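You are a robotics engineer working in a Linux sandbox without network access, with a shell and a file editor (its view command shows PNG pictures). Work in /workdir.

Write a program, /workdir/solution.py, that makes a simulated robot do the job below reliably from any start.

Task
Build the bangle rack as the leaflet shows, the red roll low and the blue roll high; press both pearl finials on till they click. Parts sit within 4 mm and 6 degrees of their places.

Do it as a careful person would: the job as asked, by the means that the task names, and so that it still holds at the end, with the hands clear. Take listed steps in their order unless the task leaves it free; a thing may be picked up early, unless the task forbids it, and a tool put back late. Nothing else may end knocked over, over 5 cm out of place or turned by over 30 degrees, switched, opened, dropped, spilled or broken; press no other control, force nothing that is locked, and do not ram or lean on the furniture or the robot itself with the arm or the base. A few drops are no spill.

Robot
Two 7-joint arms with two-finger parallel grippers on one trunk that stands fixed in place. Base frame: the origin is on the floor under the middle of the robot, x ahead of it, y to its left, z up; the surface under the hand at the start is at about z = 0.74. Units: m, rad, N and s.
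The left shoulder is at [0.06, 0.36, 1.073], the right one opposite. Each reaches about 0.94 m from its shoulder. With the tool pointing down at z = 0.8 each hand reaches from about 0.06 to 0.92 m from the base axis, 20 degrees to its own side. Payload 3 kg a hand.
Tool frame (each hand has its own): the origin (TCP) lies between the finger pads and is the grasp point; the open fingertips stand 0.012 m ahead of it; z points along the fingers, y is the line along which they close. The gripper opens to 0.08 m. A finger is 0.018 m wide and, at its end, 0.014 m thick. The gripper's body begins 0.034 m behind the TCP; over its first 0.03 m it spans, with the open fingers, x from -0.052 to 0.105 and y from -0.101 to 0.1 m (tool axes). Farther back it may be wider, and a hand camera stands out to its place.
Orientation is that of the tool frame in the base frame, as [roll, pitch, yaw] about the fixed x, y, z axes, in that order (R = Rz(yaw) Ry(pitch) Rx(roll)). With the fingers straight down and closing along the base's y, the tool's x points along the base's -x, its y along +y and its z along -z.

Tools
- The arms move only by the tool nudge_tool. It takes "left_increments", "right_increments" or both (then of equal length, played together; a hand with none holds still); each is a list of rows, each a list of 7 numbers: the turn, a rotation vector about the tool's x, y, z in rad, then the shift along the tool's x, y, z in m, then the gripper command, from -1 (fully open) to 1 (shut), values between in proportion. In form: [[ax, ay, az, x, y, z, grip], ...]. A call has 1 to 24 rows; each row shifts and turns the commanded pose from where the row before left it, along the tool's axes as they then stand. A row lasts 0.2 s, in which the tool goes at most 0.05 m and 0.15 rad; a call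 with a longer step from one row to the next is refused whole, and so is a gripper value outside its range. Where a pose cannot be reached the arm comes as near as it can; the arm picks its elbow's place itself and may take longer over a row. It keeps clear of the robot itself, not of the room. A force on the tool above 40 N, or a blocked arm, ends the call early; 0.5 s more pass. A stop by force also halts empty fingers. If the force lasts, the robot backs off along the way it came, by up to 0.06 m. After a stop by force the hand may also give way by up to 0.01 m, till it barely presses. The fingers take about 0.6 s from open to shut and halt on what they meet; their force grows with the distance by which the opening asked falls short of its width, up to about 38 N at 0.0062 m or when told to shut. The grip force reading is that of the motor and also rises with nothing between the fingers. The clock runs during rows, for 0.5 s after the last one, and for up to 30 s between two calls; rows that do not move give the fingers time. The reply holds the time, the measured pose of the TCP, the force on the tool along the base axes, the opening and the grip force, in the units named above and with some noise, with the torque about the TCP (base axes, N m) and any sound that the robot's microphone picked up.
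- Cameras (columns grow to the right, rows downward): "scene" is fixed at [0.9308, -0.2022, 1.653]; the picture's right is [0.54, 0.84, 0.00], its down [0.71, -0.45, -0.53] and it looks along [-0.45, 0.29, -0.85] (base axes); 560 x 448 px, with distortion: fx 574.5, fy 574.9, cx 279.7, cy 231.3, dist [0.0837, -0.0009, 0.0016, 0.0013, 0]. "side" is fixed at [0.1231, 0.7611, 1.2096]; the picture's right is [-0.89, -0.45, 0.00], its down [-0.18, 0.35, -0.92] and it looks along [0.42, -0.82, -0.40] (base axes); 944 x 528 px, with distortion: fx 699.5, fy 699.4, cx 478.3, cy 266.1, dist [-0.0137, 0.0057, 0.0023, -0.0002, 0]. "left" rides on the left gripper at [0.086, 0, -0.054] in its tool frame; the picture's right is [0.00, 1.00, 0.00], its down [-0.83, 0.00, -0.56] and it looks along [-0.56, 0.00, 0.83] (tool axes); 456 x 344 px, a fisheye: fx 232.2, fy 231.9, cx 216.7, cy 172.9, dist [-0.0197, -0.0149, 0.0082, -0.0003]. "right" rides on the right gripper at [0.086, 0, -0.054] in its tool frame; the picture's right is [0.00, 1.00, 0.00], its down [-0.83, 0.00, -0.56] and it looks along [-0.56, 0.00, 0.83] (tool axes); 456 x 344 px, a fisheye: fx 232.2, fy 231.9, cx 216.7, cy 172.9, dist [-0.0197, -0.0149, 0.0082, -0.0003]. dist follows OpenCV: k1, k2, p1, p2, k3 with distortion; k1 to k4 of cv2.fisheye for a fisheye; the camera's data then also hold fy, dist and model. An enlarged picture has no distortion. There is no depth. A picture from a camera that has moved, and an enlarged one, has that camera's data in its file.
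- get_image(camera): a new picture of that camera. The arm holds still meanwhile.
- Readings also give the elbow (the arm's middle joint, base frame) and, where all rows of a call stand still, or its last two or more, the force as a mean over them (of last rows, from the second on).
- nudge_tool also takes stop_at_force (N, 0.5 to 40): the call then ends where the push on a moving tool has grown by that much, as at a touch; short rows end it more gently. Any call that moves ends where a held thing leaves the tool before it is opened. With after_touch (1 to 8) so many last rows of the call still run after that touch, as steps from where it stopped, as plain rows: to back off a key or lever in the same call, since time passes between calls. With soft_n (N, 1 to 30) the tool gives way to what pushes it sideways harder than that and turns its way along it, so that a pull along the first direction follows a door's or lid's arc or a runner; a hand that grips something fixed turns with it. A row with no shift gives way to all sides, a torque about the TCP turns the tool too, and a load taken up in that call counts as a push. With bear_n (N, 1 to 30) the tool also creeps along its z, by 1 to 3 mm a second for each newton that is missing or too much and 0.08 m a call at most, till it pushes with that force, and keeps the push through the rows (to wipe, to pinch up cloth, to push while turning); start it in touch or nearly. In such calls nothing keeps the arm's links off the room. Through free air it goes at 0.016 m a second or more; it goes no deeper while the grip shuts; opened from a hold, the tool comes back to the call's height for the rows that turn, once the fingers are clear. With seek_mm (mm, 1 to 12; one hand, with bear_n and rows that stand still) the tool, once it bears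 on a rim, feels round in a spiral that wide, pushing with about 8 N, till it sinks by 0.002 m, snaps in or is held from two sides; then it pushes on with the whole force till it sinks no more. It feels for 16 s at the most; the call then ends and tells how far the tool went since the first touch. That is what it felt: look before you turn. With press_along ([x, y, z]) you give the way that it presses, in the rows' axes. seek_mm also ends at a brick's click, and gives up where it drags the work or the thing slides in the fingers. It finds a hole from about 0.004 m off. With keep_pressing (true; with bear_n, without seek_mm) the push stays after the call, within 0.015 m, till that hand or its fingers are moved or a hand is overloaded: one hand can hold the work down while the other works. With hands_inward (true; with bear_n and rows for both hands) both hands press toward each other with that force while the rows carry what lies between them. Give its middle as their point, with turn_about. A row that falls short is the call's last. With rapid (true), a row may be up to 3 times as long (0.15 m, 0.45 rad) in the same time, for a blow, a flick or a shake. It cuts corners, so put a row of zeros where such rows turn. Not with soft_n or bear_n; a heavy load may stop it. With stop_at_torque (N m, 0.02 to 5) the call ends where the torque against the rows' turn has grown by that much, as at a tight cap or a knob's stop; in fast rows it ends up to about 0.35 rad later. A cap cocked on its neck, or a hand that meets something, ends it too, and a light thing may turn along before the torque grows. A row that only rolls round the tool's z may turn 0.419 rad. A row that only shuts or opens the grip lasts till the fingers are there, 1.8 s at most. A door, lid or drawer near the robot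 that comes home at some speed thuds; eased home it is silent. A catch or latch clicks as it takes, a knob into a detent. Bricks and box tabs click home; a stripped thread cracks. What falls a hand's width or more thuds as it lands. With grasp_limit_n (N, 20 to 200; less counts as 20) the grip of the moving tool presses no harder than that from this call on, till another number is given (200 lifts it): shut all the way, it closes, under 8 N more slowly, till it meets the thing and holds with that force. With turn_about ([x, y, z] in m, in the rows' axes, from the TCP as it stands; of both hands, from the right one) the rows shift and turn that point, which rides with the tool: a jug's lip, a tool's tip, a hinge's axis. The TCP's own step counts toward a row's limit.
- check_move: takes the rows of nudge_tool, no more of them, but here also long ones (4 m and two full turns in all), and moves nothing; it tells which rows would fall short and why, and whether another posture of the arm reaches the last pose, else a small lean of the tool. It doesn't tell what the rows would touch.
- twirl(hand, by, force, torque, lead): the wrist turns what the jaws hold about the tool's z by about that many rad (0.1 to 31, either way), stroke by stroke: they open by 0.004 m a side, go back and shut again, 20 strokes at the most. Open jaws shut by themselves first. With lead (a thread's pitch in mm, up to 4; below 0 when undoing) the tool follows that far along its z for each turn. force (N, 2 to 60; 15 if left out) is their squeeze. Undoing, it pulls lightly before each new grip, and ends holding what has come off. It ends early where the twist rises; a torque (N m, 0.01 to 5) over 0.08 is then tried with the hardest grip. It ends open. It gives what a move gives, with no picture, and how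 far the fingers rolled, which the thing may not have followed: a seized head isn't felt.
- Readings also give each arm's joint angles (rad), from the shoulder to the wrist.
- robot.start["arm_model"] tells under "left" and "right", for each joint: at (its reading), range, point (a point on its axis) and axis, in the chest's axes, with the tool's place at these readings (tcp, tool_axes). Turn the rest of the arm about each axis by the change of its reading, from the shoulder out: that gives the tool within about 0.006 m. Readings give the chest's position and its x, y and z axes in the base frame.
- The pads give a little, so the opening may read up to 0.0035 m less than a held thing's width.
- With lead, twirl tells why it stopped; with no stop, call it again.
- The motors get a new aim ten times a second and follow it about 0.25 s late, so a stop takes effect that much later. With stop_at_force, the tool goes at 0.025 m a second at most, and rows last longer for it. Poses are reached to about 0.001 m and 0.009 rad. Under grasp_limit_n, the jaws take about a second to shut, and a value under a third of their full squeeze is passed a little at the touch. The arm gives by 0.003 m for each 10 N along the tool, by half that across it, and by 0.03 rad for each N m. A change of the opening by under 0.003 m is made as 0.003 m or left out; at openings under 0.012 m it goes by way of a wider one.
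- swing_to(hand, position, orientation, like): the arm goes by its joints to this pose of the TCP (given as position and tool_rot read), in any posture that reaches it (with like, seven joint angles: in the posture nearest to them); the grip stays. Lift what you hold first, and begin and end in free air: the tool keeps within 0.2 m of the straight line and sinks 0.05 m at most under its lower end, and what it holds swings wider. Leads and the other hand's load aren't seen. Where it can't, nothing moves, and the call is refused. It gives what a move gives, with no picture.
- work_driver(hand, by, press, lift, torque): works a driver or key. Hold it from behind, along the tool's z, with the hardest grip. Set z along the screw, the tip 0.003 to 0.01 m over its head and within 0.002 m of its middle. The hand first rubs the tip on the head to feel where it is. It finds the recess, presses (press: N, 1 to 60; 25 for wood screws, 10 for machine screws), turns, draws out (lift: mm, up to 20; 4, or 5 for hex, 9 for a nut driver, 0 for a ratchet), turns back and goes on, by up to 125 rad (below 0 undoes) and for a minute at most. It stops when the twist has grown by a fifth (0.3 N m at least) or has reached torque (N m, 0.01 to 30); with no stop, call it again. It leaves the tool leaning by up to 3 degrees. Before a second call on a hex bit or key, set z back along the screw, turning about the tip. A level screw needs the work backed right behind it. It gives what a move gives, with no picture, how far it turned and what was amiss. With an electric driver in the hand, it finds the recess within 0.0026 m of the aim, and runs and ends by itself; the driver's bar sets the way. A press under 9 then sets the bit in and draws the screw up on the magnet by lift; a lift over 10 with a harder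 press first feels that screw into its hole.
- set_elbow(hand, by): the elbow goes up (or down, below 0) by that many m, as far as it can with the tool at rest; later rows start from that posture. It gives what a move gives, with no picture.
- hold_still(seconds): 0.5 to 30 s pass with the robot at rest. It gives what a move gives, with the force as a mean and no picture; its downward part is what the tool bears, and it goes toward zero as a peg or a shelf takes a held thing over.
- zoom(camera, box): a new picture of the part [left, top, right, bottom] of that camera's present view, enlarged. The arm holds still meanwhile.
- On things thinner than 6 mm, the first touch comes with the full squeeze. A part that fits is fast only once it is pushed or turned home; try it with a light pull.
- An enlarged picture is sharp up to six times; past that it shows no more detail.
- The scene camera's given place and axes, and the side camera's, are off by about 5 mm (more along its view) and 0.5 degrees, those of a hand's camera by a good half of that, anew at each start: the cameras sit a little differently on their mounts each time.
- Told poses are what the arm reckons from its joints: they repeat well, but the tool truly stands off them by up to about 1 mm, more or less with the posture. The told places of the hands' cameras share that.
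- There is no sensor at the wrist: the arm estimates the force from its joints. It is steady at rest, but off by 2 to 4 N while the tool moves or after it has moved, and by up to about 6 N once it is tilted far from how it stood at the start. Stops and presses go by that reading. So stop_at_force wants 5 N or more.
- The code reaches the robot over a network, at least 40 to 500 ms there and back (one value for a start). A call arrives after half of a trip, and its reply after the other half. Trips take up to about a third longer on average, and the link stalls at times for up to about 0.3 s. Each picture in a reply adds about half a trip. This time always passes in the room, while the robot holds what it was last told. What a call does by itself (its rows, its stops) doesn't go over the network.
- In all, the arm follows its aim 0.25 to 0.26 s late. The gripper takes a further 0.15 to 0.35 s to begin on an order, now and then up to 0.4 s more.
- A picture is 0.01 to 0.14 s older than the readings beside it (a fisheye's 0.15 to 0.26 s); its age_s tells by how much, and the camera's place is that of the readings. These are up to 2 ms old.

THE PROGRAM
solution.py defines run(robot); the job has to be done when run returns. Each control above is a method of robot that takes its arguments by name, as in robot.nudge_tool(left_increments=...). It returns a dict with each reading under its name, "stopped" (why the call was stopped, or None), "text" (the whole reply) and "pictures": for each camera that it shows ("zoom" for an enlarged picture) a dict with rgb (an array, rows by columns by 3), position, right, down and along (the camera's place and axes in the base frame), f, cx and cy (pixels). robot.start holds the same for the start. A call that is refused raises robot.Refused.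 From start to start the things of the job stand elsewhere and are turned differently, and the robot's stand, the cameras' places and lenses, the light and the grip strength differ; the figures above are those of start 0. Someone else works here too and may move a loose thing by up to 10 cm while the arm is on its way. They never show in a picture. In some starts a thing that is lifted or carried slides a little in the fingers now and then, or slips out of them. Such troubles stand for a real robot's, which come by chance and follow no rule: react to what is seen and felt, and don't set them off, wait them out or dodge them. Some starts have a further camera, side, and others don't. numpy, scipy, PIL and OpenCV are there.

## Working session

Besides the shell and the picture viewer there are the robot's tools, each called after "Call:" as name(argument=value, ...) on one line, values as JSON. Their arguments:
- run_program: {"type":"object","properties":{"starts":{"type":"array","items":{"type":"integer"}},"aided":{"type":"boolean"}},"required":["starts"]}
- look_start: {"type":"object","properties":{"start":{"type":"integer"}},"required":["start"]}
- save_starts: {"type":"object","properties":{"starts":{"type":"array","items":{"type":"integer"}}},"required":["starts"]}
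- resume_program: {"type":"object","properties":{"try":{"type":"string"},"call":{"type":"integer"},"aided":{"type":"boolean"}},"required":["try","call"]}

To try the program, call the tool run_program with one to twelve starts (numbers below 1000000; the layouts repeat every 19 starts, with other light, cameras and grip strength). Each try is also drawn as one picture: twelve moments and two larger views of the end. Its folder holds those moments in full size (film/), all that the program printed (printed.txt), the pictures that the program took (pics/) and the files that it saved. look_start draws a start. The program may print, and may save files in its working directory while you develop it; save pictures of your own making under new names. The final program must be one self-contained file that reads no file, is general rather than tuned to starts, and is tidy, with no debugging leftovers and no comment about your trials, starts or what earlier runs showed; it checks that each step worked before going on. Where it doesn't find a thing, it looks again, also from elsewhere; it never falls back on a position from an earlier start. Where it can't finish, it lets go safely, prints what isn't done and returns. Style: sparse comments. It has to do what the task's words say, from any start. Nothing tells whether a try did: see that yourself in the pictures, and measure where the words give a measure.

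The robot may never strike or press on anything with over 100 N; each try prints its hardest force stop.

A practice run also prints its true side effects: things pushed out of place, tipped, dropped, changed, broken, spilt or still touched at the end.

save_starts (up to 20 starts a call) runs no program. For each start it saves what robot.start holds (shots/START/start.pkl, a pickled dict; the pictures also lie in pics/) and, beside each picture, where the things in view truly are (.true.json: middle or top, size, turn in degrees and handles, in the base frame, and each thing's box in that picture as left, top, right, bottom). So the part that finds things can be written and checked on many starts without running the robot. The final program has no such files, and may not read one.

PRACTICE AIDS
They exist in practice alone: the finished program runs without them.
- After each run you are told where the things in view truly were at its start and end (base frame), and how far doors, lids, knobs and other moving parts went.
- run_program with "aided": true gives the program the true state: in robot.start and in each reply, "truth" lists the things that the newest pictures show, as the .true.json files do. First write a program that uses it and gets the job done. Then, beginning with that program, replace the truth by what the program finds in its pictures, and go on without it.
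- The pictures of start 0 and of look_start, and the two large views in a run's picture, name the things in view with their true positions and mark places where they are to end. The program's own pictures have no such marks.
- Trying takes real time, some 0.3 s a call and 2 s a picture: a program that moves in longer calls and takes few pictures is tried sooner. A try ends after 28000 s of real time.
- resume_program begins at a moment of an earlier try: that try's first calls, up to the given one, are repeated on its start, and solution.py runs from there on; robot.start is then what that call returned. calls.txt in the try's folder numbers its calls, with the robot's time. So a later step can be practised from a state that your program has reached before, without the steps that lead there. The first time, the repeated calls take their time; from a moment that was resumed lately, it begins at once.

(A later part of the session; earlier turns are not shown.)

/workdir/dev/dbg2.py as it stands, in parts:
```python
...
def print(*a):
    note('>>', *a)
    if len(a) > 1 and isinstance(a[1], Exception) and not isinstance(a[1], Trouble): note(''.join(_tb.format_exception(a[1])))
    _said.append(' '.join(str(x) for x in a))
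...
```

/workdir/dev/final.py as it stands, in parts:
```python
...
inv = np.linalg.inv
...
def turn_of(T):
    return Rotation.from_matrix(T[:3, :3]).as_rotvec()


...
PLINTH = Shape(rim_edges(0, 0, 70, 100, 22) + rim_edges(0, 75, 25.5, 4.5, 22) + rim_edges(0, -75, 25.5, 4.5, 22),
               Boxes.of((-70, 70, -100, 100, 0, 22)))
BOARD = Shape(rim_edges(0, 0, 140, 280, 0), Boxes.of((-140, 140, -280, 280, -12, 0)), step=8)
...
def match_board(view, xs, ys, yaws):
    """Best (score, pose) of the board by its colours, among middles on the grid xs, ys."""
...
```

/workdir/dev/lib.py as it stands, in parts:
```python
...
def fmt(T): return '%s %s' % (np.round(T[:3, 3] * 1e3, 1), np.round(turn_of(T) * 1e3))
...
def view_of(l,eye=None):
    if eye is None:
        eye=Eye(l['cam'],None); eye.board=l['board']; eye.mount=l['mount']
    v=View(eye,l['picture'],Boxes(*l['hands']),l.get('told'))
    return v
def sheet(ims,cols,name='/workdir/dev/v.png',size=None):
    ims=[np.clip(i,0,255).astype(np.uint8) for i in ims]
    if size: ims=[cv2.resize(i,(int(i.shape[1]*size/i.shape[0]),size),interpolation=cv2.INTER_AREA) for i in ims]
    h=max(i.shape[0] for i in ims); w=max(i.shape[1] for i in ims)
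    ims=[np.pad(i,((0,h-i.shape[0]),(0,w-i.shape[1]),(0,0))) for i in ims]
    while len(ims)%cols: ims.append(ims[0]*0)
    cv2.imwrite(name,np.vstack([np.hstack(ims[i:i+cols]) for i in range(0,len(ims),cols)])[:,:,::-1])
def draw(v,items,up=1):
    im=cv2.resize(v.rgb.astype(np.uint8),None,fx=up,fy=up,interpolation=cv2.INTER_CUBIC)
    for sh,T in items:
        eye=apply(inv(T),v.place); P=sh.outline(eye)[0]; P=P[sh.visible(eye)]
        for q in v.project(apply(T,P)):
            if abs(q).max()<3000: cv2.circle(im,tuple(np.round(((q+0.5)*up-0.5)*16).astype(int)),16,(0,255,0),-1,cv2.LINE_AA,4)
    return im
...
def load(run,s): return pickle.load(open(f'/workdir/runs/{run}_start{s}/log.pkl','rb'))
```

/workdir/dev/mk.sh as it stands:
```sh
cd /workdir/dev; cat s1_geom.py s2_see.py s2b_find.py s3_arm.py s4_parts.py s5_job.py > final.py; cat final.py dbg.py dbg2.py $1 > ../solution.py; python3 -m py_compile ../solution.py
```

Call:
run_program(starts=[2000,2001,2002,2003,2004,2005,2006,2007,2008,2009,2010,2011])

```text
start 2000: the program ran to its end; ended at 740 s after 424 calls; force stops 0; side effects: none; picture: runs/029_start2000/film.png
truly, at the start (base frame, m): rack end middle [0.533, 0.14, 0.822], turned -90.0 degrees; rack end middle [0.523, -0.16, 0.822], turned 90.0 degrees; tie rail middle [0.378, -0.01, 0.766], turned -90.0 degrees; bangle roll middle [0.508, 0.225, 0.77], turned 0.0 degrees; bangle roll middle [0.48, -0.302, 0.765], turned -104.0 degrees; pearl finial middle [0.489, 0.171, 0.76], turned -12.0 degrees; pearl finial middle [0.602, -0.062, 0.76], turned -116.0 degrees; rack plinth middle [0.488, -0.01, 0.763], turned -90.0 degrees; bangle rack leaflet middle [0.779, -0.084, 0.873], turned -80.0 degrees; grey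 work board middle [0.488, -0.01, 0.755], turned -90.0 degrees
truly, at the end (base frame, m): rack end middle [0.493, 0.065, 0.826], turned -90.0 degrees; rack end middle [0.493, -0.085, 0.826], turned -90.0 degrees; tie rail middle [0.488, -0.01, 0.855], turned -90.0 degrees; bangle roll middle [0.446, -0.01, 0.839], turned -90.0 degrees; bangle roll middle [0.531, -0.01, 0.879], turned -90.0 degrees; pearl finial middle [0.548, 0.065, 0.897], turned -79.0 degrees; pearl finial middle [0.548, -0.084, 0.897], turned -116.0 degrees
the rack is built

start 2001: the program ran to its end; ended at 876 s after 500 calls; force stops 0; side effects: none; picture: runs/029_start2001/film.png
truly, at the start (base frame, m): rack end middle [0.633, 0.19, 0.822], turned -90.0 degrees; rack end middle [0.623, -0.11, 0.822], turned 90.0 degrees; tie rail middle [0.478, 0.04, 0.766], turned -90.0 degrees; bangle roll middle [0.509, 0.25, 0.767], turned 97.0 degrees; bangle roll middle [0.614, -0.235, 0.767], turned -105.0 degrees; pearl finial middle [0.459, 0.278, 0.76], turned 4.0 degrees; pearl finial middle [0.424, -0.214, 0.748], turned 51.0 degrees; rack plinth middle [0.588, 0.04, 0.763], turned -90.0 degrees; grey work board middle [0.588, 0.04, 0.755], turned -90.0 degrees
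truly, at the end (base frame, m): rack end middle [0.593, 0.115, 0.826], turned -90.0 degrees; rack end middle [0.593, -0.035, 0.826], turned -90.0 degrees; tie rail middle [0.588, 0.04, 0.855], turned -90.0 degrees; bangle roll middle [0.547, 0.041, 0.839], turned 90.0 degrees; bangle roll middle [0.63, 0.039, 0.879], turned -90.0 degrees; pearl finial middle [0.648, 0.115, 0.897], turned 4.0 degrees; pearl finial middle [0.648, -0.034, 0.897], turned -19.0 degrees
trouble: the left hand was stopped: stopped in row 2 (left hand): the held thing left the tool; the commanded pose is now the measured one
trouble: the right hand was stopped: stopped in row 10 (right hand): the held thing left the tool; the commanded pose is now the measured one
the rack is built

start 2002: the program ran to its end; ended at 579 s after 387 calls; force stops 0; side effects: none; picture: runs/029_start2002/film.png
truly, at the start (base frame, m): rack end middle [0.533, 0.19, 0.822], turned -90.0 degrees; rack end middle [0.523, -0.11, 0.822], turned 90.0 degrees; tie rail middle [0.378, 0.04, 0.766], turned -90.0 degrees; bangle roll middle [0.433, 0.398, 0.756], turned -109.0 degrees; bangle roll middle [0.424, -0.206, 0.77], turned -161.0 degrees; pearl finial middle [0.364, -0.113, 0.76], turned 97.0 degrees; pearl finial middle [0.612, -0.136, 0.76], turned -108.0 degrees; bangle rack leaflet middle [0.781, 0.081, 0.873], turned -88.0 degrees; rack plinth middle [0.488, 0.04, 0.763], turned -90.0 degrees; grey work board middle [0.488, 0.04, 0.755], turned -90.0 degrees
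truly, at the end (base frame, m): rack end middle [0.493, 0.115, 0.827], turned -90.0 degrees; rack end middle [0.493, -0.035, 0.826], turned -90.0 degrees; tie rail middle [0.489, 0.04, 0.855], turned -90.0 degrees; bangle roll middle [0.447, 0.04, 0.839], turned -90.0 degrees; bangle roll middle [0.531, 0.04, 0.879], turned -90.0 degrees; pearl finial middle [0.548, -0.035, 0.897], turned 97.0 degrees; pearl finial middle [0.548, 0.115, 0.897], turned -109.0 degrees
the rack is built

start 2003: the program ran to its end; ended at 643 s after 451 calls; force stops 0; side effects: none; picture: runs/029_start2003/film.png
truly, at the start (base frame, m): rack end middle [0.683, 0.09, 0.822], turned -90.0 degrees; rack end middle [0.673, -0.21, 0.822], turned 90.0 degrees; tie rail middle [0.528, -0.06, 0.766], turned -90.0 degrees; bangle roll middle [0.517, 0.37, 0.755], turned -153.0 degrees; bangle roll middle [0.523, -0.324, 0.767], turned 76.0 degrees; pearl finial middle [0.5, -0.044, 0.76], turned 39.0 degrees; pearl finial middle [0.765, -0.252, 0.76], turned 128.0 degrees; rack plinth middle [0.638, -0.06, 0.763], turned -90.0 degrees; grey work board middle [0.638, -0.06, 0.755], turned -90.0 degrees; bangle rack leaflet middle [0.944, -0.044, 0.873], turned -78.0 degrees
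truly, at the end (base frame, m): rack end middle [0.643, 0.015, 0.827], turned -90.0 degrees; rack end middle [0.644, -0.135, 0.826], turned -90.0 degrees; tie rail middle [0.638, -0.06, 0.855], turned -90.0 degrees; bangle roll middle [0.596, -0.06, 0.839], turned -90.0 degrees; bangle roll middle [0.681, -0.06, 0.879], turned 90.0 degrees; pearl finial middle [0.698, 0.014, 0.897], turned 53.0 degrees; pearl finial middle [0.699, -0.134, 0.897], turned 126.0 degrees
trouble: the left camera does not make out the plinth
trouble: the right camera does not make out the plinth
the rack is built

start 2004: the program ran to its end; ended at 640 s after 402 calls; force stops 0; side effects: none; picture: runs/029_start2004/film.png
truly, at the start (base frame, m): rack end middle [0.583, 0.19, 0.822], turned -90.0 degrees; rack end middle [0.573, -0.11, 0.822], turned 90.0 degrees; tie rail middle [0.428, 0.04, 0.766], turned -90.0 degrees; bangle roll middle [0.626, 0.418, 0.755], turned -61.0 degrees; bangle roll middle [0.649, 0.036, 0.767], turned -88.0 degrees; pearl finial middle [0.407, -0.092, 0.76], turned -138.0 degrees; pearl finial middle [0.531, -0.177, 0.76], turned 15.0 degrees; rack plinth middle [0.538, 0.04, 0.763], turned -90.0 degrees; grey work board middle [0.538, 0.04, 0.755], turned -90.0 degrees; bangle rack leaflet middle [0.826, 0.092, 0.873], turned -97.0 degrees
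truly, at the end (base frame, m): rack end middle [0.543, 0.115, 0.826], turned -90.0 degrees; rack end middle [0.543, -0.035, 0.827], turned -90.0 degrees; tie rail middle [0.538, 0.04, 0.855], turned -90.0 degrees; bangle roll middle [0.497, 0.04, 0.839], turned -90.0 degrees; bangle roll middle [0.581, 0.04, 0.879], turned -90.0 degrees; pearl finial middle [0.598, 0.116, 0.897], turned -137.0 degrees; pearl finial middle [0.598, -0.035, 0.897], turned -14.0 degrees
the rack is built

start 2005: the program ran to its end; ended at 706 s after 385 calls; force stops 0; side effects: none; picture: runs/029_start2005/film.png
truly, at the start (base frame, m): rack end middle [0.633, 0.09, 0.822], turned -90.0 degrees; rack end middle [0.623, -0.21, 0.822], turned 90.0 degrees; tie rail middle [0.478, -0.06, 0.766], turned -90.0 degrees; bangle roll middle [0.596, 0.193, 0.767], turned 137.0 degrees; bangle roll middle [0.519, -0.309, 0.767], turned -25.0 degrees; pearl finial middle [0.449, 0.133, 0.76], turned 142.0 degrees; pearl finial middle [0.463, -0.182, 0.76], turned 50.0 degrees; rack plinth middle [0.588, -0.06, 0.763], turned -90.0 degrees; grey work board middle [0.588, -0.06, 0.755], turned -90.0 degrees; bangle rack leaflet middle [0.897, -0.073, 0.873], turned -88.0 degrees
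truly, at the end (base frame, m): rack end middle [0.593, 0.015, 0.826], turned -90.0 degrees; rack end middle [0.594, -0.135, 0.827], turned -90.0 degrees; tie rail middle [0.588, -0.06, 0.855], turned -89.0 degrees; bangle roll middle [0.547, -0.061, 0.839], turned 90.0 degrees; bangle roll middle [0.63, -0.059, 0.879], turned -89.0 degrees; pearl finial middle [0.648, 0.016, 0.897], turned 142.0 degrees; pearl finial middle [0.649, -0.135, 0.897], turned 51.0 degrees
the rack is built

start 2006: the program ran to its end; ended at 580 s after 400 calls; force stops 0; side effects: none; picture: runs/029_start2006/film.png
truly, at the start (base frame, m): rack end middle [0.533, 0.14, 0.822], turned -90.0 degrees; rack end middle [0.523, -0.16, 0.822], turned 90.0 degrees; tie rail middle [0.378, -0.01, 0.766], turned -90.0 degrees; bangle roll middle [0.555, 0.172, 0.767], turned 0.0 degrees; bangle roll middle [0.607, -0.019, 0.767], turned 87.0 degrees; pearl finial middle [0.491, 0.296, 0.748], turned 59.0 degrees; pearl finial middle [0.431, -0.184, 0.76], turned -152.0 degrees; rack plinth middle [0.488, -0.01, 0.763], turned -90.0 degrees; bangle rack leaflet middle [0.801, 0.027, 0.873], turned -84.0 degrees; grey work board middle [0.488, -0.01, 0.755], turned -90.0 degrees
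truly, at the end (base frame, m): rack end middle [0.493, 0.065, 0.827], turned -90.0 degrees; rack end middle [0.493, -0.085, 0.826], turned -90.0 degrees; tie rail middle [0.489, -0.01, 0.855], turned -90.0 degrees; bangle roll middle [0.446, -0.012, 0.839], turned -90.0 degrees; bangle roll middle [0.53, -0.008, 0.879], turned 90.0 degrees; pearl finial middle [0.548, 0.064, 0.897], turned 47.0 degrees; pearl finial middle [0.548, -0.085, 0.897], turned -152.0 degrees
trouble: the finial is not seen where it lay
the rack is built

start 2007: the program ran to its end; ended at 854 s after 524 calls; force stops 0; side effects: none; picture: runs/029_start2007/film.png
truly, at the start (base frame, m): rack end middle [0.483, 0.19, 0.822], turned -90.0 degrees; rack end middle [0.473, -0.11, 0.822], turned 90.0 degrees; tie rail middle [0.328, 0.04, 0.766], turned -90.0 degrees; bangle roll middle [0.476, 0.242, 0.767], turned -175.0 degrees; bangle roll middle [0.485, -0.149, 0.767], turned 169.0 degrees; pearl finial middle [0.541, 0.077, 0.76], turned 31.0 degrees; pearl finial middle [0.244, -0.124, 0.748], turned 98.0 degrees; bangle rack leaflet middle [0.714, -0.011, 0.873], turned -84.0 degrees; rack plinth middle [0.438, 0.04, 0.763], turned -90.0 degrees; grey work board middle [0.438, 0.04, 0.755], turned -90.0 degrees
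truly, at the end (base frame, m): rack end middle [0.443, 0.115, 0.827], turned -90.0 degrees; rack end middle [0.443, -0.035, 0.826], turned -90.0 degrees; tie rail middle [0.438, 0.04, 0.855], turned -90.0 degrees; bangle roll middle [0.396, 0.042, 0.839], turned 90.0 degrees; bangle roll middle [0.481, 0.038, 0.879], turned 90.0 degrees; pearl finial middle [0.498, 0.116, 0.897], turned 35.0 degrees; pearl finial middle [0.498, -0.035, 0.897], turned -156.0 degrees
the rack is built

start 2008: the program ran to its end; ended at 631 s after 434 calls; force stops 0; side effects: none; picture: runs/029_start2008/film.png
truly, at the start (base frame, m): rack end middle [0.633, 0.09, 0.822], turned -90.0 degrees; rack end middle [0.623, -0.21, 0.822], turned 90.0 degrees; tie rail middle [0.478, -0.06, 0.766], turned -90.0 degrees; bangle roll middle [0.573, 0.136, 0.767], turned 167.0 degrees; bangle roll middle [0.532, -0.26, 0.767], turned -169.0 degrees; pearl finial middle [0.706, -0.032, 0.76], turned 39.0 degrees; pearl finial middle [0.655, -0.337, 0.76], turned 154.0 degrees; rack plinth middle [0.588, -0.06, 0.763], turned -90.0 degrees; grey work board middle [0.588, -0.06, 0.755], turned -90.0 degrees
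truly, at the end (base frame, m): rack end middle [0.593, 0.016, 0.827], turned -90.0 degrees; rack end middle [0.593, -0.135, 0.826], turned -90.0 degrees; tie rail middle [0.588, -0.06, 0.855], turned -90.0 degrees; bangle roll middle [0.546, -0.059, 0.839], turned 89.0 degrees; bangle roll middle [0.63, -0.059, 0.879], turned -90.0 degrees; pearl finial middle [0.648, -0.135, 0.897], turned 39.0 degrees; pearl finial middle [0.648, 0.016, 0.897], turned 139.0 degrees
the rack is built

start 2009: the program ran to its end; ended at 701 s after 402 calls; force stops 0; side effects: none; picture: runs/029_start2009/film.png
truly, at the start (base frame, m): rack end middle [0.583, 0.09, 0.822], turned -90.0 degrees; rack end middle [0.573, -0.21, 0.822], turned 90.0 degrees; tie rail middle [0.428, -0.06, 0.766], turned -90.0 degrees; bangle roll middle [0.436, 0.142, 0.767], turned -177.0 degrees; bangle roll middle [0.528, -0.354, 0.765], turned 82.0 degrees; pearl finial middle [0.403, 0.004, 0.76], turned 177.0 degrees; pearl finial middle [0.422, -0.18, 0.76], turned -72.0 degrees; rack plinth middle [0.538, -0.06, 0.763], turned -90.0 degrees; grey work board middle [0.538, -0.06, 0.755], turned -90.0 degrees; bangle rack leaflet middle [0.855, -0.056, 0.873], turned -106.0 degrees
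truly, at the end (base frame, m): rack end middle [0.543, 0.015, 0.827], turned -90.0 degrees; rack end middle [0.544, -0.135, 0.826], turned -90.0 degrees; tie rail middle [0.539, -0.06, 0.855], turned -90.0 degrees; bangle roll middle [0.496, -0.06, 0.839], turned -90.0 degrees; bangle roll middle [0.58, -0.06, 0.879], turned 90.0 degrees; pearl finial middle [0.598, 0.014, 0.897], turned -155.0 degrees; pearl finial middle [0.599, -0.135, 0.897], turned -83.0 degrees
the rack is built

start 2010: the program ran to its end; ended at 720 s after 443 calls; force stops 0; side effects: none; picture: runs/029_start2010/film.png
truly, at the start (base frame, m): rack end middle [0.683, 0.09, 0.822], turned -90.0 degrees; rack end middle [0.673, -0.21, 0.822], turned 90.0 degrees; tie rail middle [0.528, -0.06, 0.766], turned -90.0 degrees; bangle roll middle [0.59, 0.145, 0.767], turned -12.0 degrees; bangle roll middle [0.572, -0.333, 0.767], turned 87.0 degrees; pearl finial middle [0.72, 0.261, 0.748], turned 47.0 degrees; pearl finial middle [0.748, -0.161, 0.76], turned 60.0 degrees; rack plinth middle [0.638, -0.06, 0.763], turned -90.0 degrees; grey work board middle [0.638, -0.06, 0.755], turned -90.0 degrees
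truly, at the end (base frame, m): rack end middle [0.643, 0.015, 0.827], turned -90.0 degrees; rack end middle [0.643, -0.135, 0.826], turned -90.0 degrees; tie rail middle [0.639, -0.06, 0.855], turned -90.0 degrees; bangle roll middle [0.597, -0.06, 0.839], turned -90.0 degrees; bangle roll middle [0.68, -0.06, 0.879], turned 90.0 degrees; pearl finial middle [0.698, 0.015, 0.897], turned -21.0 degrees; pearl finial middle [0.698, -0.135, 0.897], turned 55.0 degrees
the rack is built

start 2011: the program ran to its end; ended at 674 s after 456 calls; force stops 0; side effects: none; picture: runs/029_start2011/film.png
truly, at the start (base frame, m): rack end middle [0.583, 0.19, 0.822], turned -90.0 degrees; rack end middle [0.573, -0.11, 0.822], turned 90.0 degrees; tie rail middle [0.428, 0.04, 0.766], turned -90.0 degrees; bangle roll middle [0.568, 0.267, 0.771], turned -169.0 degrees; bangle roll middle [0.466, -0.229, 0.767], turned 160.0 degrees; pearl finial middle [0.546, 0.331, 0.748], turned -104.0 degrees; pearl finial middle [0.605, 0.164, 0.76], turned -94.0 degrees; rack plinth middle [0.538, 0.04, 0.763], turned -90.0 degrees; grey work board middle [0.538, 0.04, 0.755], turned -90.0 degrees; bangle rack leaflet middle [0.84, 0.095, 0.873], turned -93.0 degrees
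truly, at the end (base frame, m): rack end middle [0.54, 0.115, 0.826], turned -90.0 degrees; rack end middle [0.541, -0.035, 0.826], turned -90.0 degrees; tie rail middle [0.536, 0.04, 0.855], turned -90.0 degrees; bangle roll middle [0.494, 0.039, 0.839], turned 90.0 degrees; bangle roll middle [0.578, 0.041, 0.879], turned 91.0 degrees; pearl finial middle [0.596, -0.034, 0.897], turned -44.0 degrees; pearl finial middle [0.595, 0.116, 0.897], turned -139.0 degrees
the rack is built
```

View /workdir/runs/029_start2011/film.png

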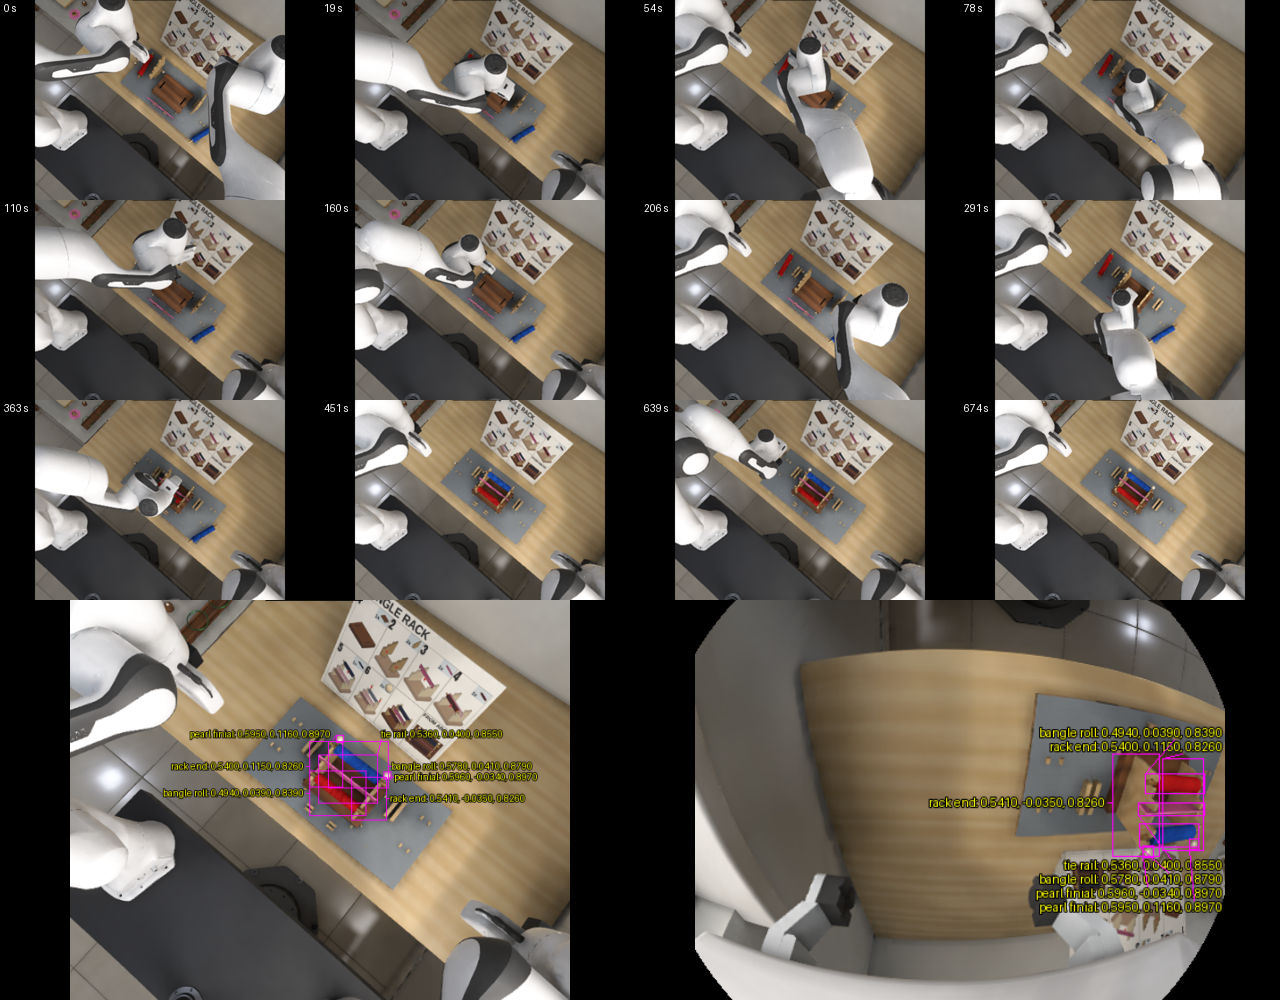

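```bash
cd /workdir; ls runs/029_start2003/pics | head -30; ls runs/029_start2003/film; sed -n 1,60p runs/029_start2003/calls.txt | tr '\n' ';'
```

```text
000_left.json
000_left.png
000_right.json
000_right.png
000_scene.json
000_scene.png
000_side.json
000_side.png
004_scene.json
004_scene.png
007_left.json
007_left.png
008_zoom.json
008_zoom.png
012_zoom.json
012_zoom.png
016_zoom.json
016_zoom.png
020_zoom.json
020_zoom.png
023_zoom.json
023_zoom.png
028_left.json
028_left.png
029_zoom.json
029_zoom.png
032_zoom.json
032_zoom.png
036_zoom.json
036_zoom.png
00_0s.png
01_22s.png
02_62s.png
03_86s.png
04_110s.png
05_161s.png
06_201s.png
07_281s.png
08_353s.png
09_436s.png
10_597s.png
11_643s.png
1 2.1 s swing_to;2 3.6 s swing_to;3 4.7 s hold_still;4 4.7 s get_image;5 8.0 s nudge_tool;6 9.0 s hold_still;7 9.1 s get_image;8 9.2 s zoom;9 10.8 s nudge_tool;10 11.9 s hold_still;11 11.9 s zoom;12 16.9 s nudge_tool;13 18.0 s hold_still;14 18.2 s zoom;15 21.0 s nudge_tool;16 22.0 s hold_still;17 22.1 s zoom;18 23.5 s nudge_tool;19 24.5 s hold_still;20 24.6 s zoom;21 25.8 s nudge_tool;22 28.8 s nudge_tool;23 29.9 s hold_still;24 29.9 s get_image;25 30.0 s zoom;26 31.6 s nudge_tool;27 32.7 s hold_still;28 32.7 s zoom;29 37.7 s nudge_tool;30 38.8 s hold_still;31 39.0 s zoom;32 41.8 s nudge_tool;33 42.8 s hold_still;34 42.9 s zoom;35 44.3 s nudge_tool;36 45.3 s hold_still;37 45.4 s zoom;38 47.4 s nudge_tool;39 49.7 s nudge_tool;40 53.2 s nudge_tool;41 54.3 s nudge_tool;42 55.4 s hold_still;43 57.1 s nudge_tool;44 58.2 s nudge_tool;45 59.5 s nudge_tool;46 61.7 s swing_to;47 62.8 s hold_still;48 62.8 s get_image;49 65.1 s swing_to;50 66.1 s hold_still;51 66.2 s get_image;52 69.3 s swing_to;53 72.5 s nudge_tool;54 73.6 s hold_still;55 73.6 s get_image;56 73.7 s zoom;57 74.7 s nudge_tool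;58 75.8 s hold_still;59 75.8 s zoom;60 80.8 s nudge_tool;
```

```bash
cd /workdir/dev; cat dbg.py | head -120; sh mk.sh; python3 - <<'E'
import cv2,numpy as np,glob
fs=['007_left','008_zoom','012_zoom','016_zoom','020_zoom','023_zoom']
ims=[cv2.imread(f'/workdir/runs/029_start2003/pics/{f}.png') for f in fs]
ims=[cv2.resize(i,(int(i.shape[1]*400/i.shape[0]),400)) for i in ims]
W=max(sum(i.shape[1] for i in ims[:3]),sum(i.shape[1] for i in ims[3:]))
rows=[np.hstack(r) for r in (ims[:3],ims[3:])]
rows=[np.pad(r,((0,0),(0,W-r.shape[1]),(0,0))) for r in rows]
cv2.imwrite('/workdir/dev/v2003.png',np.vstack(rows))
E
```

```text
import pickle as _pickle, time as _time
LOG = []
def fmt(T):
    return '%s %s' % (np.round(T[:3, 3] * 1e3, 1), np.round(turn_of(T) * 1e3))
class Spy:
    def __init__(self, robot):
        self._r = robot; self.start = robot.start; self.Refused = robot.Refused; self.n = 0; self.truth = robot.start.get('truth')
    def __getattr__(self, name):
        def f(**k):
            self.n += 1
            if self.n > 1500: raise RuntimeError('too many calls')
            r = getattr(self._r, name)(**k)
            if r.get('truth'): self.truth = r['truth']
            if name not in ('zoom', 'get_image', 'check_move'):
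                known = ('t:', 'left_', 'right_', 'chest', 'stops so far', 'left joints allow', 'right joints allow')
                extra = [l for l in r['text'].split('\n') if not l.startswith(known)]
                if extra and not (len(extra) == 1 and 'as much as was asked' in extra[0]): note('   #%d' % self.n, name, [e.replace("the force on the tool changed by as much as was asked; the commanded pose now lies on the row's line, as far along as the tool got", 'TOUCH') for e in extra])
            return r
        return f
_picture = Rig.picture
def _logged(self, eye, box=None):
    v = _picture(self, eye, box)
    LOG.append(dict(n=getattr(self.robot, 'n', 0), cam=eye.name, picture=v.picture, told=v.told, board=eye.board.copy(), mount=eye.mount.copy(), hands=(v.hands.frames, v.hands.halves),
                    arms={a.name: (a.tool, a.width, a.camera_in_tool, a.eye.board.copy(), a.eye.mount.copy()) for a in self.arms}, truth=getattr(self.robot, 'truth', None)))
    return v
Rig.picture = _logged
def save_log():
    _pickle.dump(LOG, open('log.pkl', 'wb'))
_out = []
def note(*a):
    _out.append(' '.join(str(x) for x in a))
def save_notes():
    open('notes.txt', 'w').write('\n'.join(_out) + '\n')
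```

View /workdir/dev/v2003.png

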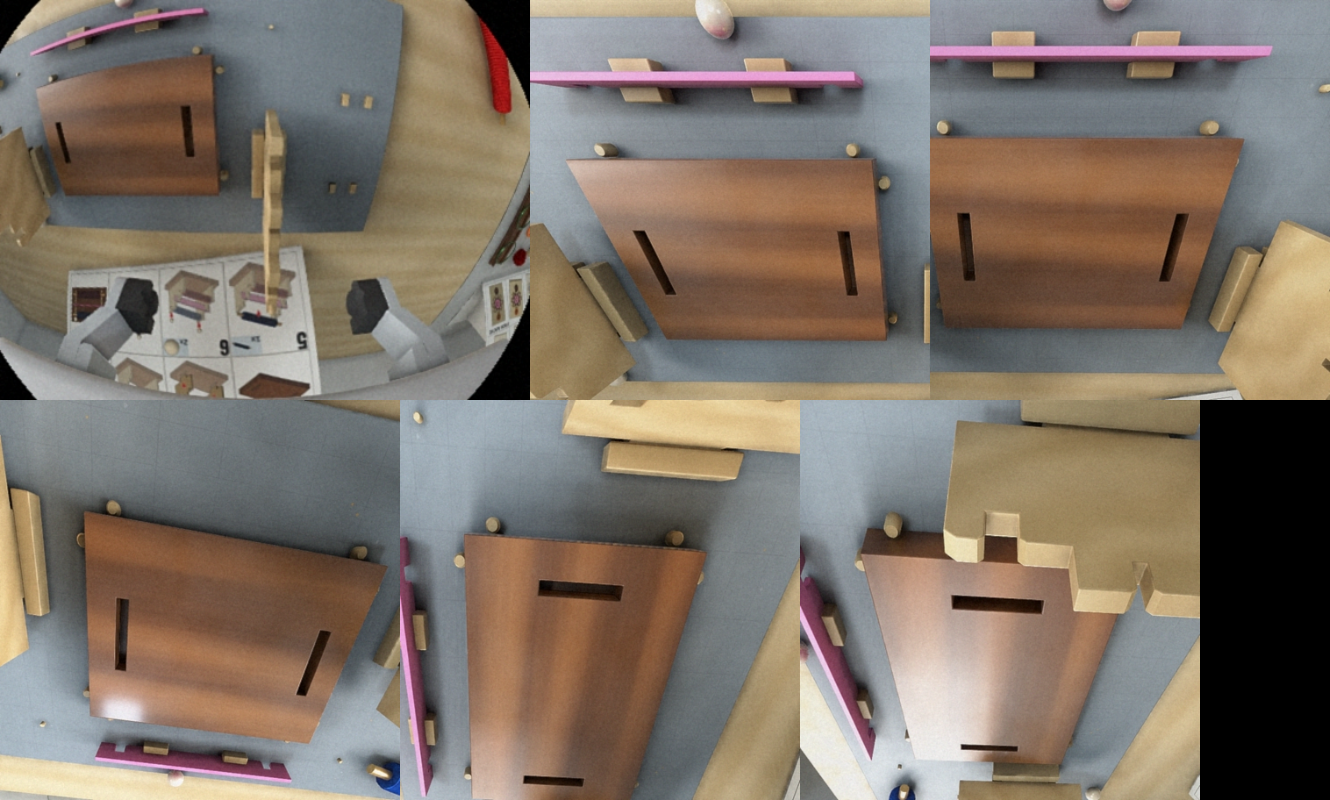

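Call:
run_program(starts=[2003,2011], aided=true)

```text
start 2003: the program ran to its end; ended at 657 s after 454 calls; force stops 0; side effects: none; picture: runs/030_start2003/film.png
truly, at the start (base frame, m): rack end middle [0.683, 0.09, 0.822], turned -90.0 degrees; rack end middle [0.673, -0.21, 0.822], turned 90.0 degrees; tie rail middle [0.528, -0.06, 0.766], turned -90.0 degrees; bangle roll middle [0.517, 0.37, 0.755], turned -153.0 degrees; bangle roll middle [0.523, -0.324, 0.767], turned 76.0 degrees; pearl finial middle [0.5, -0.044, 0.76], turned 39.0 degrees; pearl finial middle [0.765, -0.252, 0.76], turned 128.0 degrees; rack plinth middle [0.638, -0.06, 0.763], turned -90.0 degrees; grey work board middle [0.638, -0.06, 0.755], turned -90.0 degrees; bangle rack leaflet middle [0.944, -0.044, 0.873], turned -78.0 degrees
truly, at the end (base frame, m): rack end middle [0.644, 0.015, 0.827], turned -90.0 degrees; rack end middle [0.644, -0.135, 0.826], turned -90.0 degrees; tie rail middle [0.639, -0.06, 0.855], turned -90.0 degrees; bangle roll middle [0.597, -0.06, 0.839], turned -90.0 degrees; bangle roll middle [0.681, -0.061, 0.879], turned 90.0 degrees; pearl finial middle [0.699, 0.015, 0.897], turned 52.0 degrees; pearl finial middle [0.699, -0.134, 0.897], turned -176.0 degrees
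trouble: the left camera does not make out the plinth | trouble: the right camera does not make out the plinth | trouble: the finial is not seen where it lay | the rack is built

start 2011: the program ran to its end; ended at 601 s after 408 calls; force stops 0; side effects: none; picture: runs/030_start2011/film.png
truly, at the start (base frame, m): rack end middle [0.583, 0.19, 0.822], turned -90.0 degrees; rack end middle [0.573, -0.11, 0.822], turned 90.0 degrees; tie rail middle [0.428, 0.04, 0.766], turned -90.0 degrees; bangle roll middle [0.568, 0.267, 0.771], turned -169.0 degrees; bangle roll middle [0.466, -0.229, 0.767], turned 160.0 degrees; pearl finial middle [0.546, 0.331, 0.748], turned -104.0 degrees; pearl finial middle [0.605, 0.164, 0.76], turned -94.0 degrees; rack plinth middle [0.538, 0.04, 0.763], turned -90.0 degrees; grey work board middle [0.538, 0.04, 0.755], turned -90.0 degrees; bangle rack leaflet middle [0.84, 0.095, 0.873], turned -93.0 degrees
truly, at the end (base frame, m): rack end middle [0.543, 0.115, 0.826], turned -90.0 degrees; rack end middle [0.543, -0.035, 0.827], turned -90.0 degrees; tie rail middle [0.538, 0.04, 0.855], turned -90.0 degrees; bangle roll middle [0.496, 0.04, 0.839], turned 90.0 degrees; bangle roll middle [0.58, 0.041, 0.879], turned 90.0 degrees; pearl finial middle [0.598, -0.034, 0.897], turned -44.0 degrees; pearl finial middle [0.598, 0.115, 0.897], turned -112.0 degrees
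the rack is built
```

```bash
cd /workdir/dev; cat lib.py; head -20 ../runs/030_start2003/notes.txt | cut -c1-200; cat > t60.py <<'E'
import sys,pickle,glob
import numpy as np
from final import *
np.set_printoptions(precision=1,suppress=True)
for d in sorted(sum([glob.glob('../runs/%s*/log.pkl'%p) for p in sys.argv[1:]],[])):
    L=pickle.load(open(d,'rb'))
    fin=L[-1]['arms']
    out=[]
    for name in('left','right'):
        i=next(i for i,e in enumerate(L) if e['cam']==name)
        true=fin[name][3]
        for e in L[i:i+2]:
            D=inv(true)@e['board']
            out.append('%s %s'%(D[:2,3]*1e3,np.round(np.degrees(turn_of(D)[2]),1)))
    print(d.split('/')[2],' | '.join(out))
E
python3 t60.py 030 028 027 026
```

```text
import pickle,json,time,glob,sys
for _f in ['/workdir/dev/'+n+'.py' for n in 's1_geom s2_see s2b_find s3_arm s4_parts s5_job'.split()]: exec(compile(open(_f).read(),_f,'exec'))
np.set_printoptions(suppress=True,linewidth=200)
def fmt(T): return '%s %s' % (np.round(T[:3, 3] * 1e3, 1), np.round(turn_of(T) * 1e3))
def log_of(run): return pickle.load(open(glob.glob(f'/workdir/runs/{run}*/log.pkl')[0],'rb'))
def view_of(l,eye=None):
    if eye is None:
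        eye=Eye(l['cam'],None); eye.board=l['board']; eye.mount=l['mount']
    v=View(eye,l['picture'],Boxes(*l['hands']),l.get('told'))
    return v
def sheet(ims,cols,name='/workdir/dev/v.png',size=None):
    ims=[np.clip(i,0,255).astype(np.uint8) for i in ims]
    if size: ims=[cv2.resize(i,(int(i.shape[1]*size/i.shape[0]),size),interpolation=cv2.INTER_AREA) for i in ims]
    h=max(i.shape[0] for i in ims); w=max(i.shape[1] for i in ims)
    ims=[np.pad(i,((0,h-i.shape[0]),(0,w-i.shape[1]),(0,0))) for i in ims]
    while len(ims)%cols: ims.append(ims[0]*0)
    cv2.imwrite(name,np.vstack([np.hstack(ims[i:i+cols]) for i in range(0,len(ims),cols)])[:,:,::-1])
def draw(v,items,up=1):
    im=cv2.resize(v.rgb.astype(np.uint8),None,fx=up,fy=up,interpolation=cv2.INTER_CUBIC)
    for sh,T in items:
        eye=apply(inv(T),v.place); P=sh.outline(eye)[0]; P=P[sh.visible(eye)]
        for q in v.project(apply(T,P)):
            if abs(q).max()<3000: cv2.circle(im,tuple(np.round(((q+0.5)*up-0.5)*16).astype(int)),16,(0,255,0),-1,cv2.LINE_AA,4)
    return im
class FakeRobot:
    def __init__(s,n): s.start=pickle.load(open(f'/workdir/shots/{n}/start.pkl','rb'))
def truth_of(n): return json.load(open(glob.glob(f'/workdir/shots/{n}/**/*scene.true.json',recursive=True)[0]))
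def load(run,s): return pickle.load(open(f'/workdir/runs/{run}_start{s}/log.pkl','rb'))
>> trouble: the left camera does not make out the plinth
#21 t26 recover 
#41 t54 touch True tool [ 0.3 -0.8 34.1] F [-1.3 -0.8  1.5]
#43 t57 calibrate left sh 0.96 board [-0.5  0.2  0.4] [ 0. -0. -1.]
>> trouble: the right camera does not make out the plinth
#69 t90 recover 
#89 t121 touch True tool [-0.2  0.2 34.4] F [ 2.2 -1.5 -0.1]
#91 t124 calibrate right sh 0.97 board [-0.4 -0.   0.3] [-0. -0. -2.]
#99 t132 spot True left end L28 sh 0.53 est [ 45.  149.4  71.6] err [-0.  -0.6  1.6] yaw -90.0 tilt 0
#99 t132 spot True right end L28 sh 0.87 est [  35.4 -150.3   71.4] err [ 0.4 -0.3  1.4] yaw 90.0 tilt 0
#99 t132 spot True tie rail L28 sh 0.85 est [-110.5   -0.4   13.6] err [-0.5 -0.4 -0.4] yaw -90.0 tilt 0 cpu2.4
#99 t132 spot True red roll L28 sh 0.86 est [-121.3  429.2    2.3] err [-0.3 -0.8 -0.7] yaw -153.0 tilt 78 cpu2.6
#99 t132 spot True blue roll L28 sh 0.63 est [-111.9 -266.2   15.1] err [ 0.1 -1.2  0.1] yaw 76.0 tilt 11 cpu2.6
      hole n2 tilt 73 dark 0.000 h 7.0 miss 0.3
#107 t151 study_finial True finial L30 sh 0.19 est [ 127.8 -190.8    7. ] err [ 0.8  1.2 -1. ] yaw 128.0 tilt 0 hole 0.0
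#107 t151 spot True finial L30 sh 0.19 est [ 127.8 -190.8    7. ] err [ 0.8  1.2 -1. ] yaw 128.0 tilt 0
      hole n2 tilt 103 dark 0.000 h 8.0 miss 0.2
#117 t167 study_finial True finial L32 sh 0.17 est [-137.6   15.8    8. ] err [ 0.4 -0.2  0. ] yaw 39.0 tilt 0 hole 0.0
#117 t167 spot True finial L32 sh 0.17 est [-137.6   15.8    8. ] err [ 0.4 -0.2  0. ] yaw 39.0 tilt 0
#117 t167 clear_ahead  cpu2.0
026_start1000 [2.1 8.1] -0.1 | [ 0.1 -1.9] -0.1 | [2.1 7.9] 0.1 | [-1.9  5.9] 3.1
026_start1001 [ 0.2 -8.2] -0.1 | [-3.8  1.8] -0.1 | [-0.2 -7.4] 0.1 | [-6.2 -1.4] 0.1
026_start1002 [ -5.8 -12.4] 0.0 | [-1.9 -2.4] -3.0 | [ -6.3 -12. ] -0.1 | [1.7 4. ] -0.1
026_start1003 [-2.4  4. ] -0.1 | [-2.4 -2. ] -3.1 | [-2.1  3.8] -0.1 | [3.9 3.8] -0.1
026_start1004 [-2.2 -4.2] -0.1 | [ 3.8 -2.2] -0.1 | [-1.2 -4.4] 0.0 | [ 0.8 -2.4] 0.0
026_start1005 [5.9 8.6] -0.1 | [-0.1  0.6] -0.1 | [5.3 7.8] 0.1 | [ 1.4 -0.2] 0.1
026_start1006 [4.4 7.8] -0.0 | [-1.6  1.8] -0.0 | [4.  7.6] 0.1 | [ 0.  -0.4] 0.1
026_start1007 [ 1.5 -0.3] -0.1 | [ 1.5 -0.3] -0.1 | [ 2.1 -0.4] -0.0 | [2.1 3.6] -0.0
026_start1008 [-2.2 -4. ] -0.0 | [-2.2 -2. ] -0.0 | [-2.1 -5.2] -0.0 | [-2.1  0.8] -0.0
026_start1009 [8.2 2. ] -0.0 | [ 2.2 -0. ] -0.0 | [8.1 1.3] -0.0 | [ 2.1 -0.7] -3.0
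026_start1010 [2.  8.2] -0.1 | [ 2.  -3.8] -3.1 | [1.9 8. ] 0.0 | [1.9 4. ] 0.0
026_start1011 [ 2.2 -8.3] -0.1 | [-3.8 -0.3] -0.1 | [ 2.  -8.4] -0.1 | [-8.  -0.4] -0.1
027_start1012 [  7.7 -10.7] -0.1 | [ 3.8 -0.7] -0.1 | [  8.2 -10.6] -0.0 | [ 2.2 -0.6] -0.0
027_start1013 [ 4.5 -3.9] -0.2 | [-1.5 -3.9] -0.2 | [ 4.6 -4.5] 0.0 | [0.6 1.5] 0.0
027_start1014 [-0.  4.] -0.3 | [-0.1 -4. ] -0.3 | [0.2 3.1] -0.3 | [ 0.2 -0.9] -0.3
027_start1015 [-5.8  3.6] -0.0 | [-3.8  3.6] -0.0 | [-5.9  3.7] -0.1 | [0.1 3.6] -0.1
027_start1016 [-2.3  7.9] -0.1 | [-2.3 -4.1] -0.1 | [-2.6  8.6] 0.0 | [5.4 2.6] 0.0
027_start1017 [-3.9 -0.7] -0.1 | [ 0.1 -0.7] -0.1 | [-4.3 -0.5] -0.1 | [1.7 5.5] -0.1
027_start1018 [-0.2 -6.3] -0.2 | [ 3.9 -4.3] -3.2 | [ 0.1 -6.3] -0.1 | [ 2.1 -0.3] -0.1
027_start1019 [2.  3.6] -0.2 | [0.  1.6] -0.2 | [2.2 3.3] 0.0 | [-1.8  3.3] 0.0
027_start1020 [ 4.1 -0.2] -0.1 | [-3.9 -4.2] -0.1 | [ 4.  -0.1] 0.1 | [1.9 1.9] 0.1
027_start1021 [2.8 8.5] 0.2 | [2.8 4.5] 0.2 | [2.2 8.7] 0.0 | [2.2 0.7] 0.0
027_start1024 [ 2.7 16.1] 0.0 | [-1.2  0.1] -3.0 | [ 2.7 15.6] 0.2 | [-3.3 -0.4] 0.2
027_start1027 [10.5 -7.7] -0.1 | [-1.5 -1.7] -0.1 | [ 9.  -7.8] 0.1 | [1.  2.2] 0.1
028_start1100 [2.2 4.5] -0.0 | [ 0.2 -5.5] -0.0 | [1.7 3.9] -0.0 | [-2.3 -2.1] -3.0
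028_start1101 [-3.6  5.5] 0.2 | [0.4 1.5] 0.2 | [-4.1  4.5] 0.1 | [-2.1 -1.5] 0.1
028_start1102 [-1.6 -3.9] -0.2 | [-1.6 -1.9] -3.2 | [-2.2 -4. ] 0.1 | [1.8 4. ] 0.1
028_start1103 [ 6.2 -0.3] -0.2 | [ 0.2 -4.3] -0.2 | [ 6.4 -0.2] 0.0 | [-1.6 -0.2] 0.0
028_start1104 [ 0.1 10.2] -0.0 | [2.1 2.2] -0.0 | [-0.3 10.1] 0.0 | [1.7 0.1] 0.0
028_start1105 [ 5.7 -0.9] -0.2 | [-2.3 -0.9] -0.2 | [ 6.4 -0. ] -0.0 | [-1.6  2. ] -0.0
030_start2003 [ 6.4 75.8] 0.1 | [ 0.5 25.8] 0.1 | [ 6.2 76.1] 0.1 | [ 2.3 26.1] 0.1
030_start2011 [6.  0.3] -0.0 | [-4.   2.3] -0.0 | [ 6.3 -0.8] 0.0 | [ 6.3 -4.8] 0.0
```

```bash
cd /workdir/dev; cat > t61.py <<'E'
from lib import *
L=load('030',2003)
e=L[0]; v=view_of(e)
true=L[-1]['arms']['left'][3]
xs, ys, yaws = np.arange(0.3, 0.8, 0.004), np.arange(-0.3, 0.3, 0.004), np.radians(range(-40, 41, 4))
s,T=match_board(v,xs,ys,yaws); print(s,fmt(T),fmt(true))
Tt=inv(v.eye.board)@true
s2,T2=match_board(v,Tt[0,3]+np.arange(-.012,.013,.004),Tt[1,3]+np.arange(-.012,.013,.004),[0]); print(s2,fmt(T2))
a=draw(v,[(PLINTH,T),(BOARD,T)],2); b=draw(v,[(PLINTH,Tt),(BOARD,Tt)],2)
sheet([a,b],2,size=650)
E
python3 t61.py
```

```text
0.5804742 [644.  16.   0.] [0. 0. 0.] [637.5 -59.8 752.4] [ 0. -0. -1.]
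0.44493002 [641.5 -71.8   0. ] [0. 0. 0.]
```

View /workdir/dev/v.png

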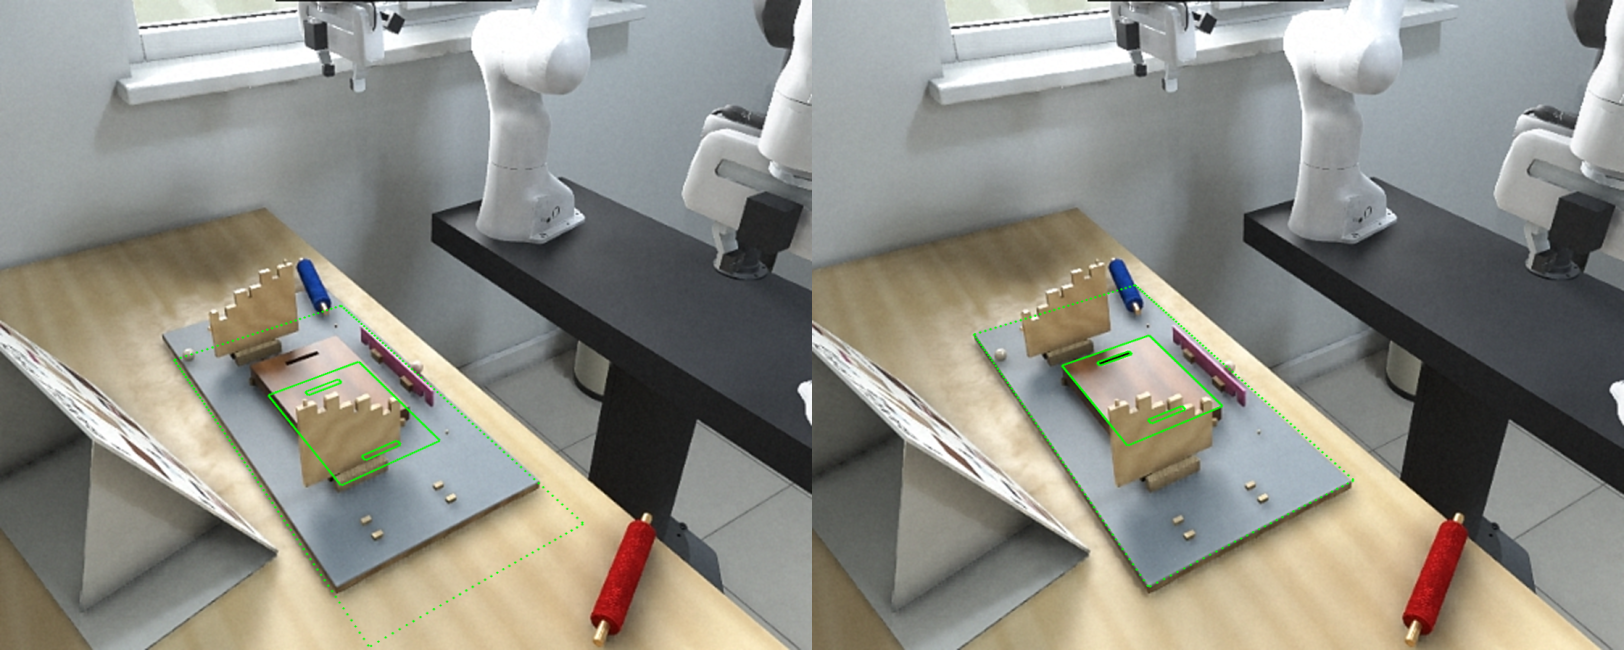

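```bash
cd /workdir/dev; ls ../shots | tr '\n' ' '; ls ../shots/0 ../shots/0/pics; cat ../shots/0/pics/*scene.true.json | head -c 600; echo; grep -n "calibrate\|find_board" dbg2.py
```

```text
0 1 10 11 12 13 14 15 16 17 18 2 3 4 5 6 7 8 9 ../shots/0:
pics
start.pkl

../shots/0/pics:
000_left.json
000_left.png
000_left.true.json
000_right.json
000_right.png
000_right.true.json
000_scene.json
000_scene.png
000_scene.true.json
000_side.json
000_side.png
000_side.true.json
{"time_s": 0.0, "things": [{"name": "rack end", "centre": [0.583, 0.19, 0.822], "size": [0.008, 0.13, 0.141], "yaw": -90.0, "tilt": 0, "foot_top_z": [0.752, 0.893], "box": [343, 212, 403, 289]}, {"name": "rack end", "centre": [0.573, -0.11, 0.822], "size": [0.008, 0.13, 0.141], "yaw": 90.0, "tilt": 0, "foot_top_z": [0.752, 0.893], "box": [185, 279, 238, 377]}, {"name": "tie rail", "centre": [0.428, 0.04, 0.766], "size": [0.19, 0.004, 0.028], "yaw": -90.0, "tilt": 0, "foot_top_z": [0.752, 0.78], "box": [202, 210, 293, 267]}, {"name": "bangle roll", "centre": [0.508, 0.275, 0.771], "size": [0.18
48:_wrap(Arm, 'calibrate', lambda s, r: '%s sh %.2f board %s' % (s.name, _J.get('sh', -1), fmt(pose(-_J.get('P', np.zeros(3))) @ s.eye.board)))
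```

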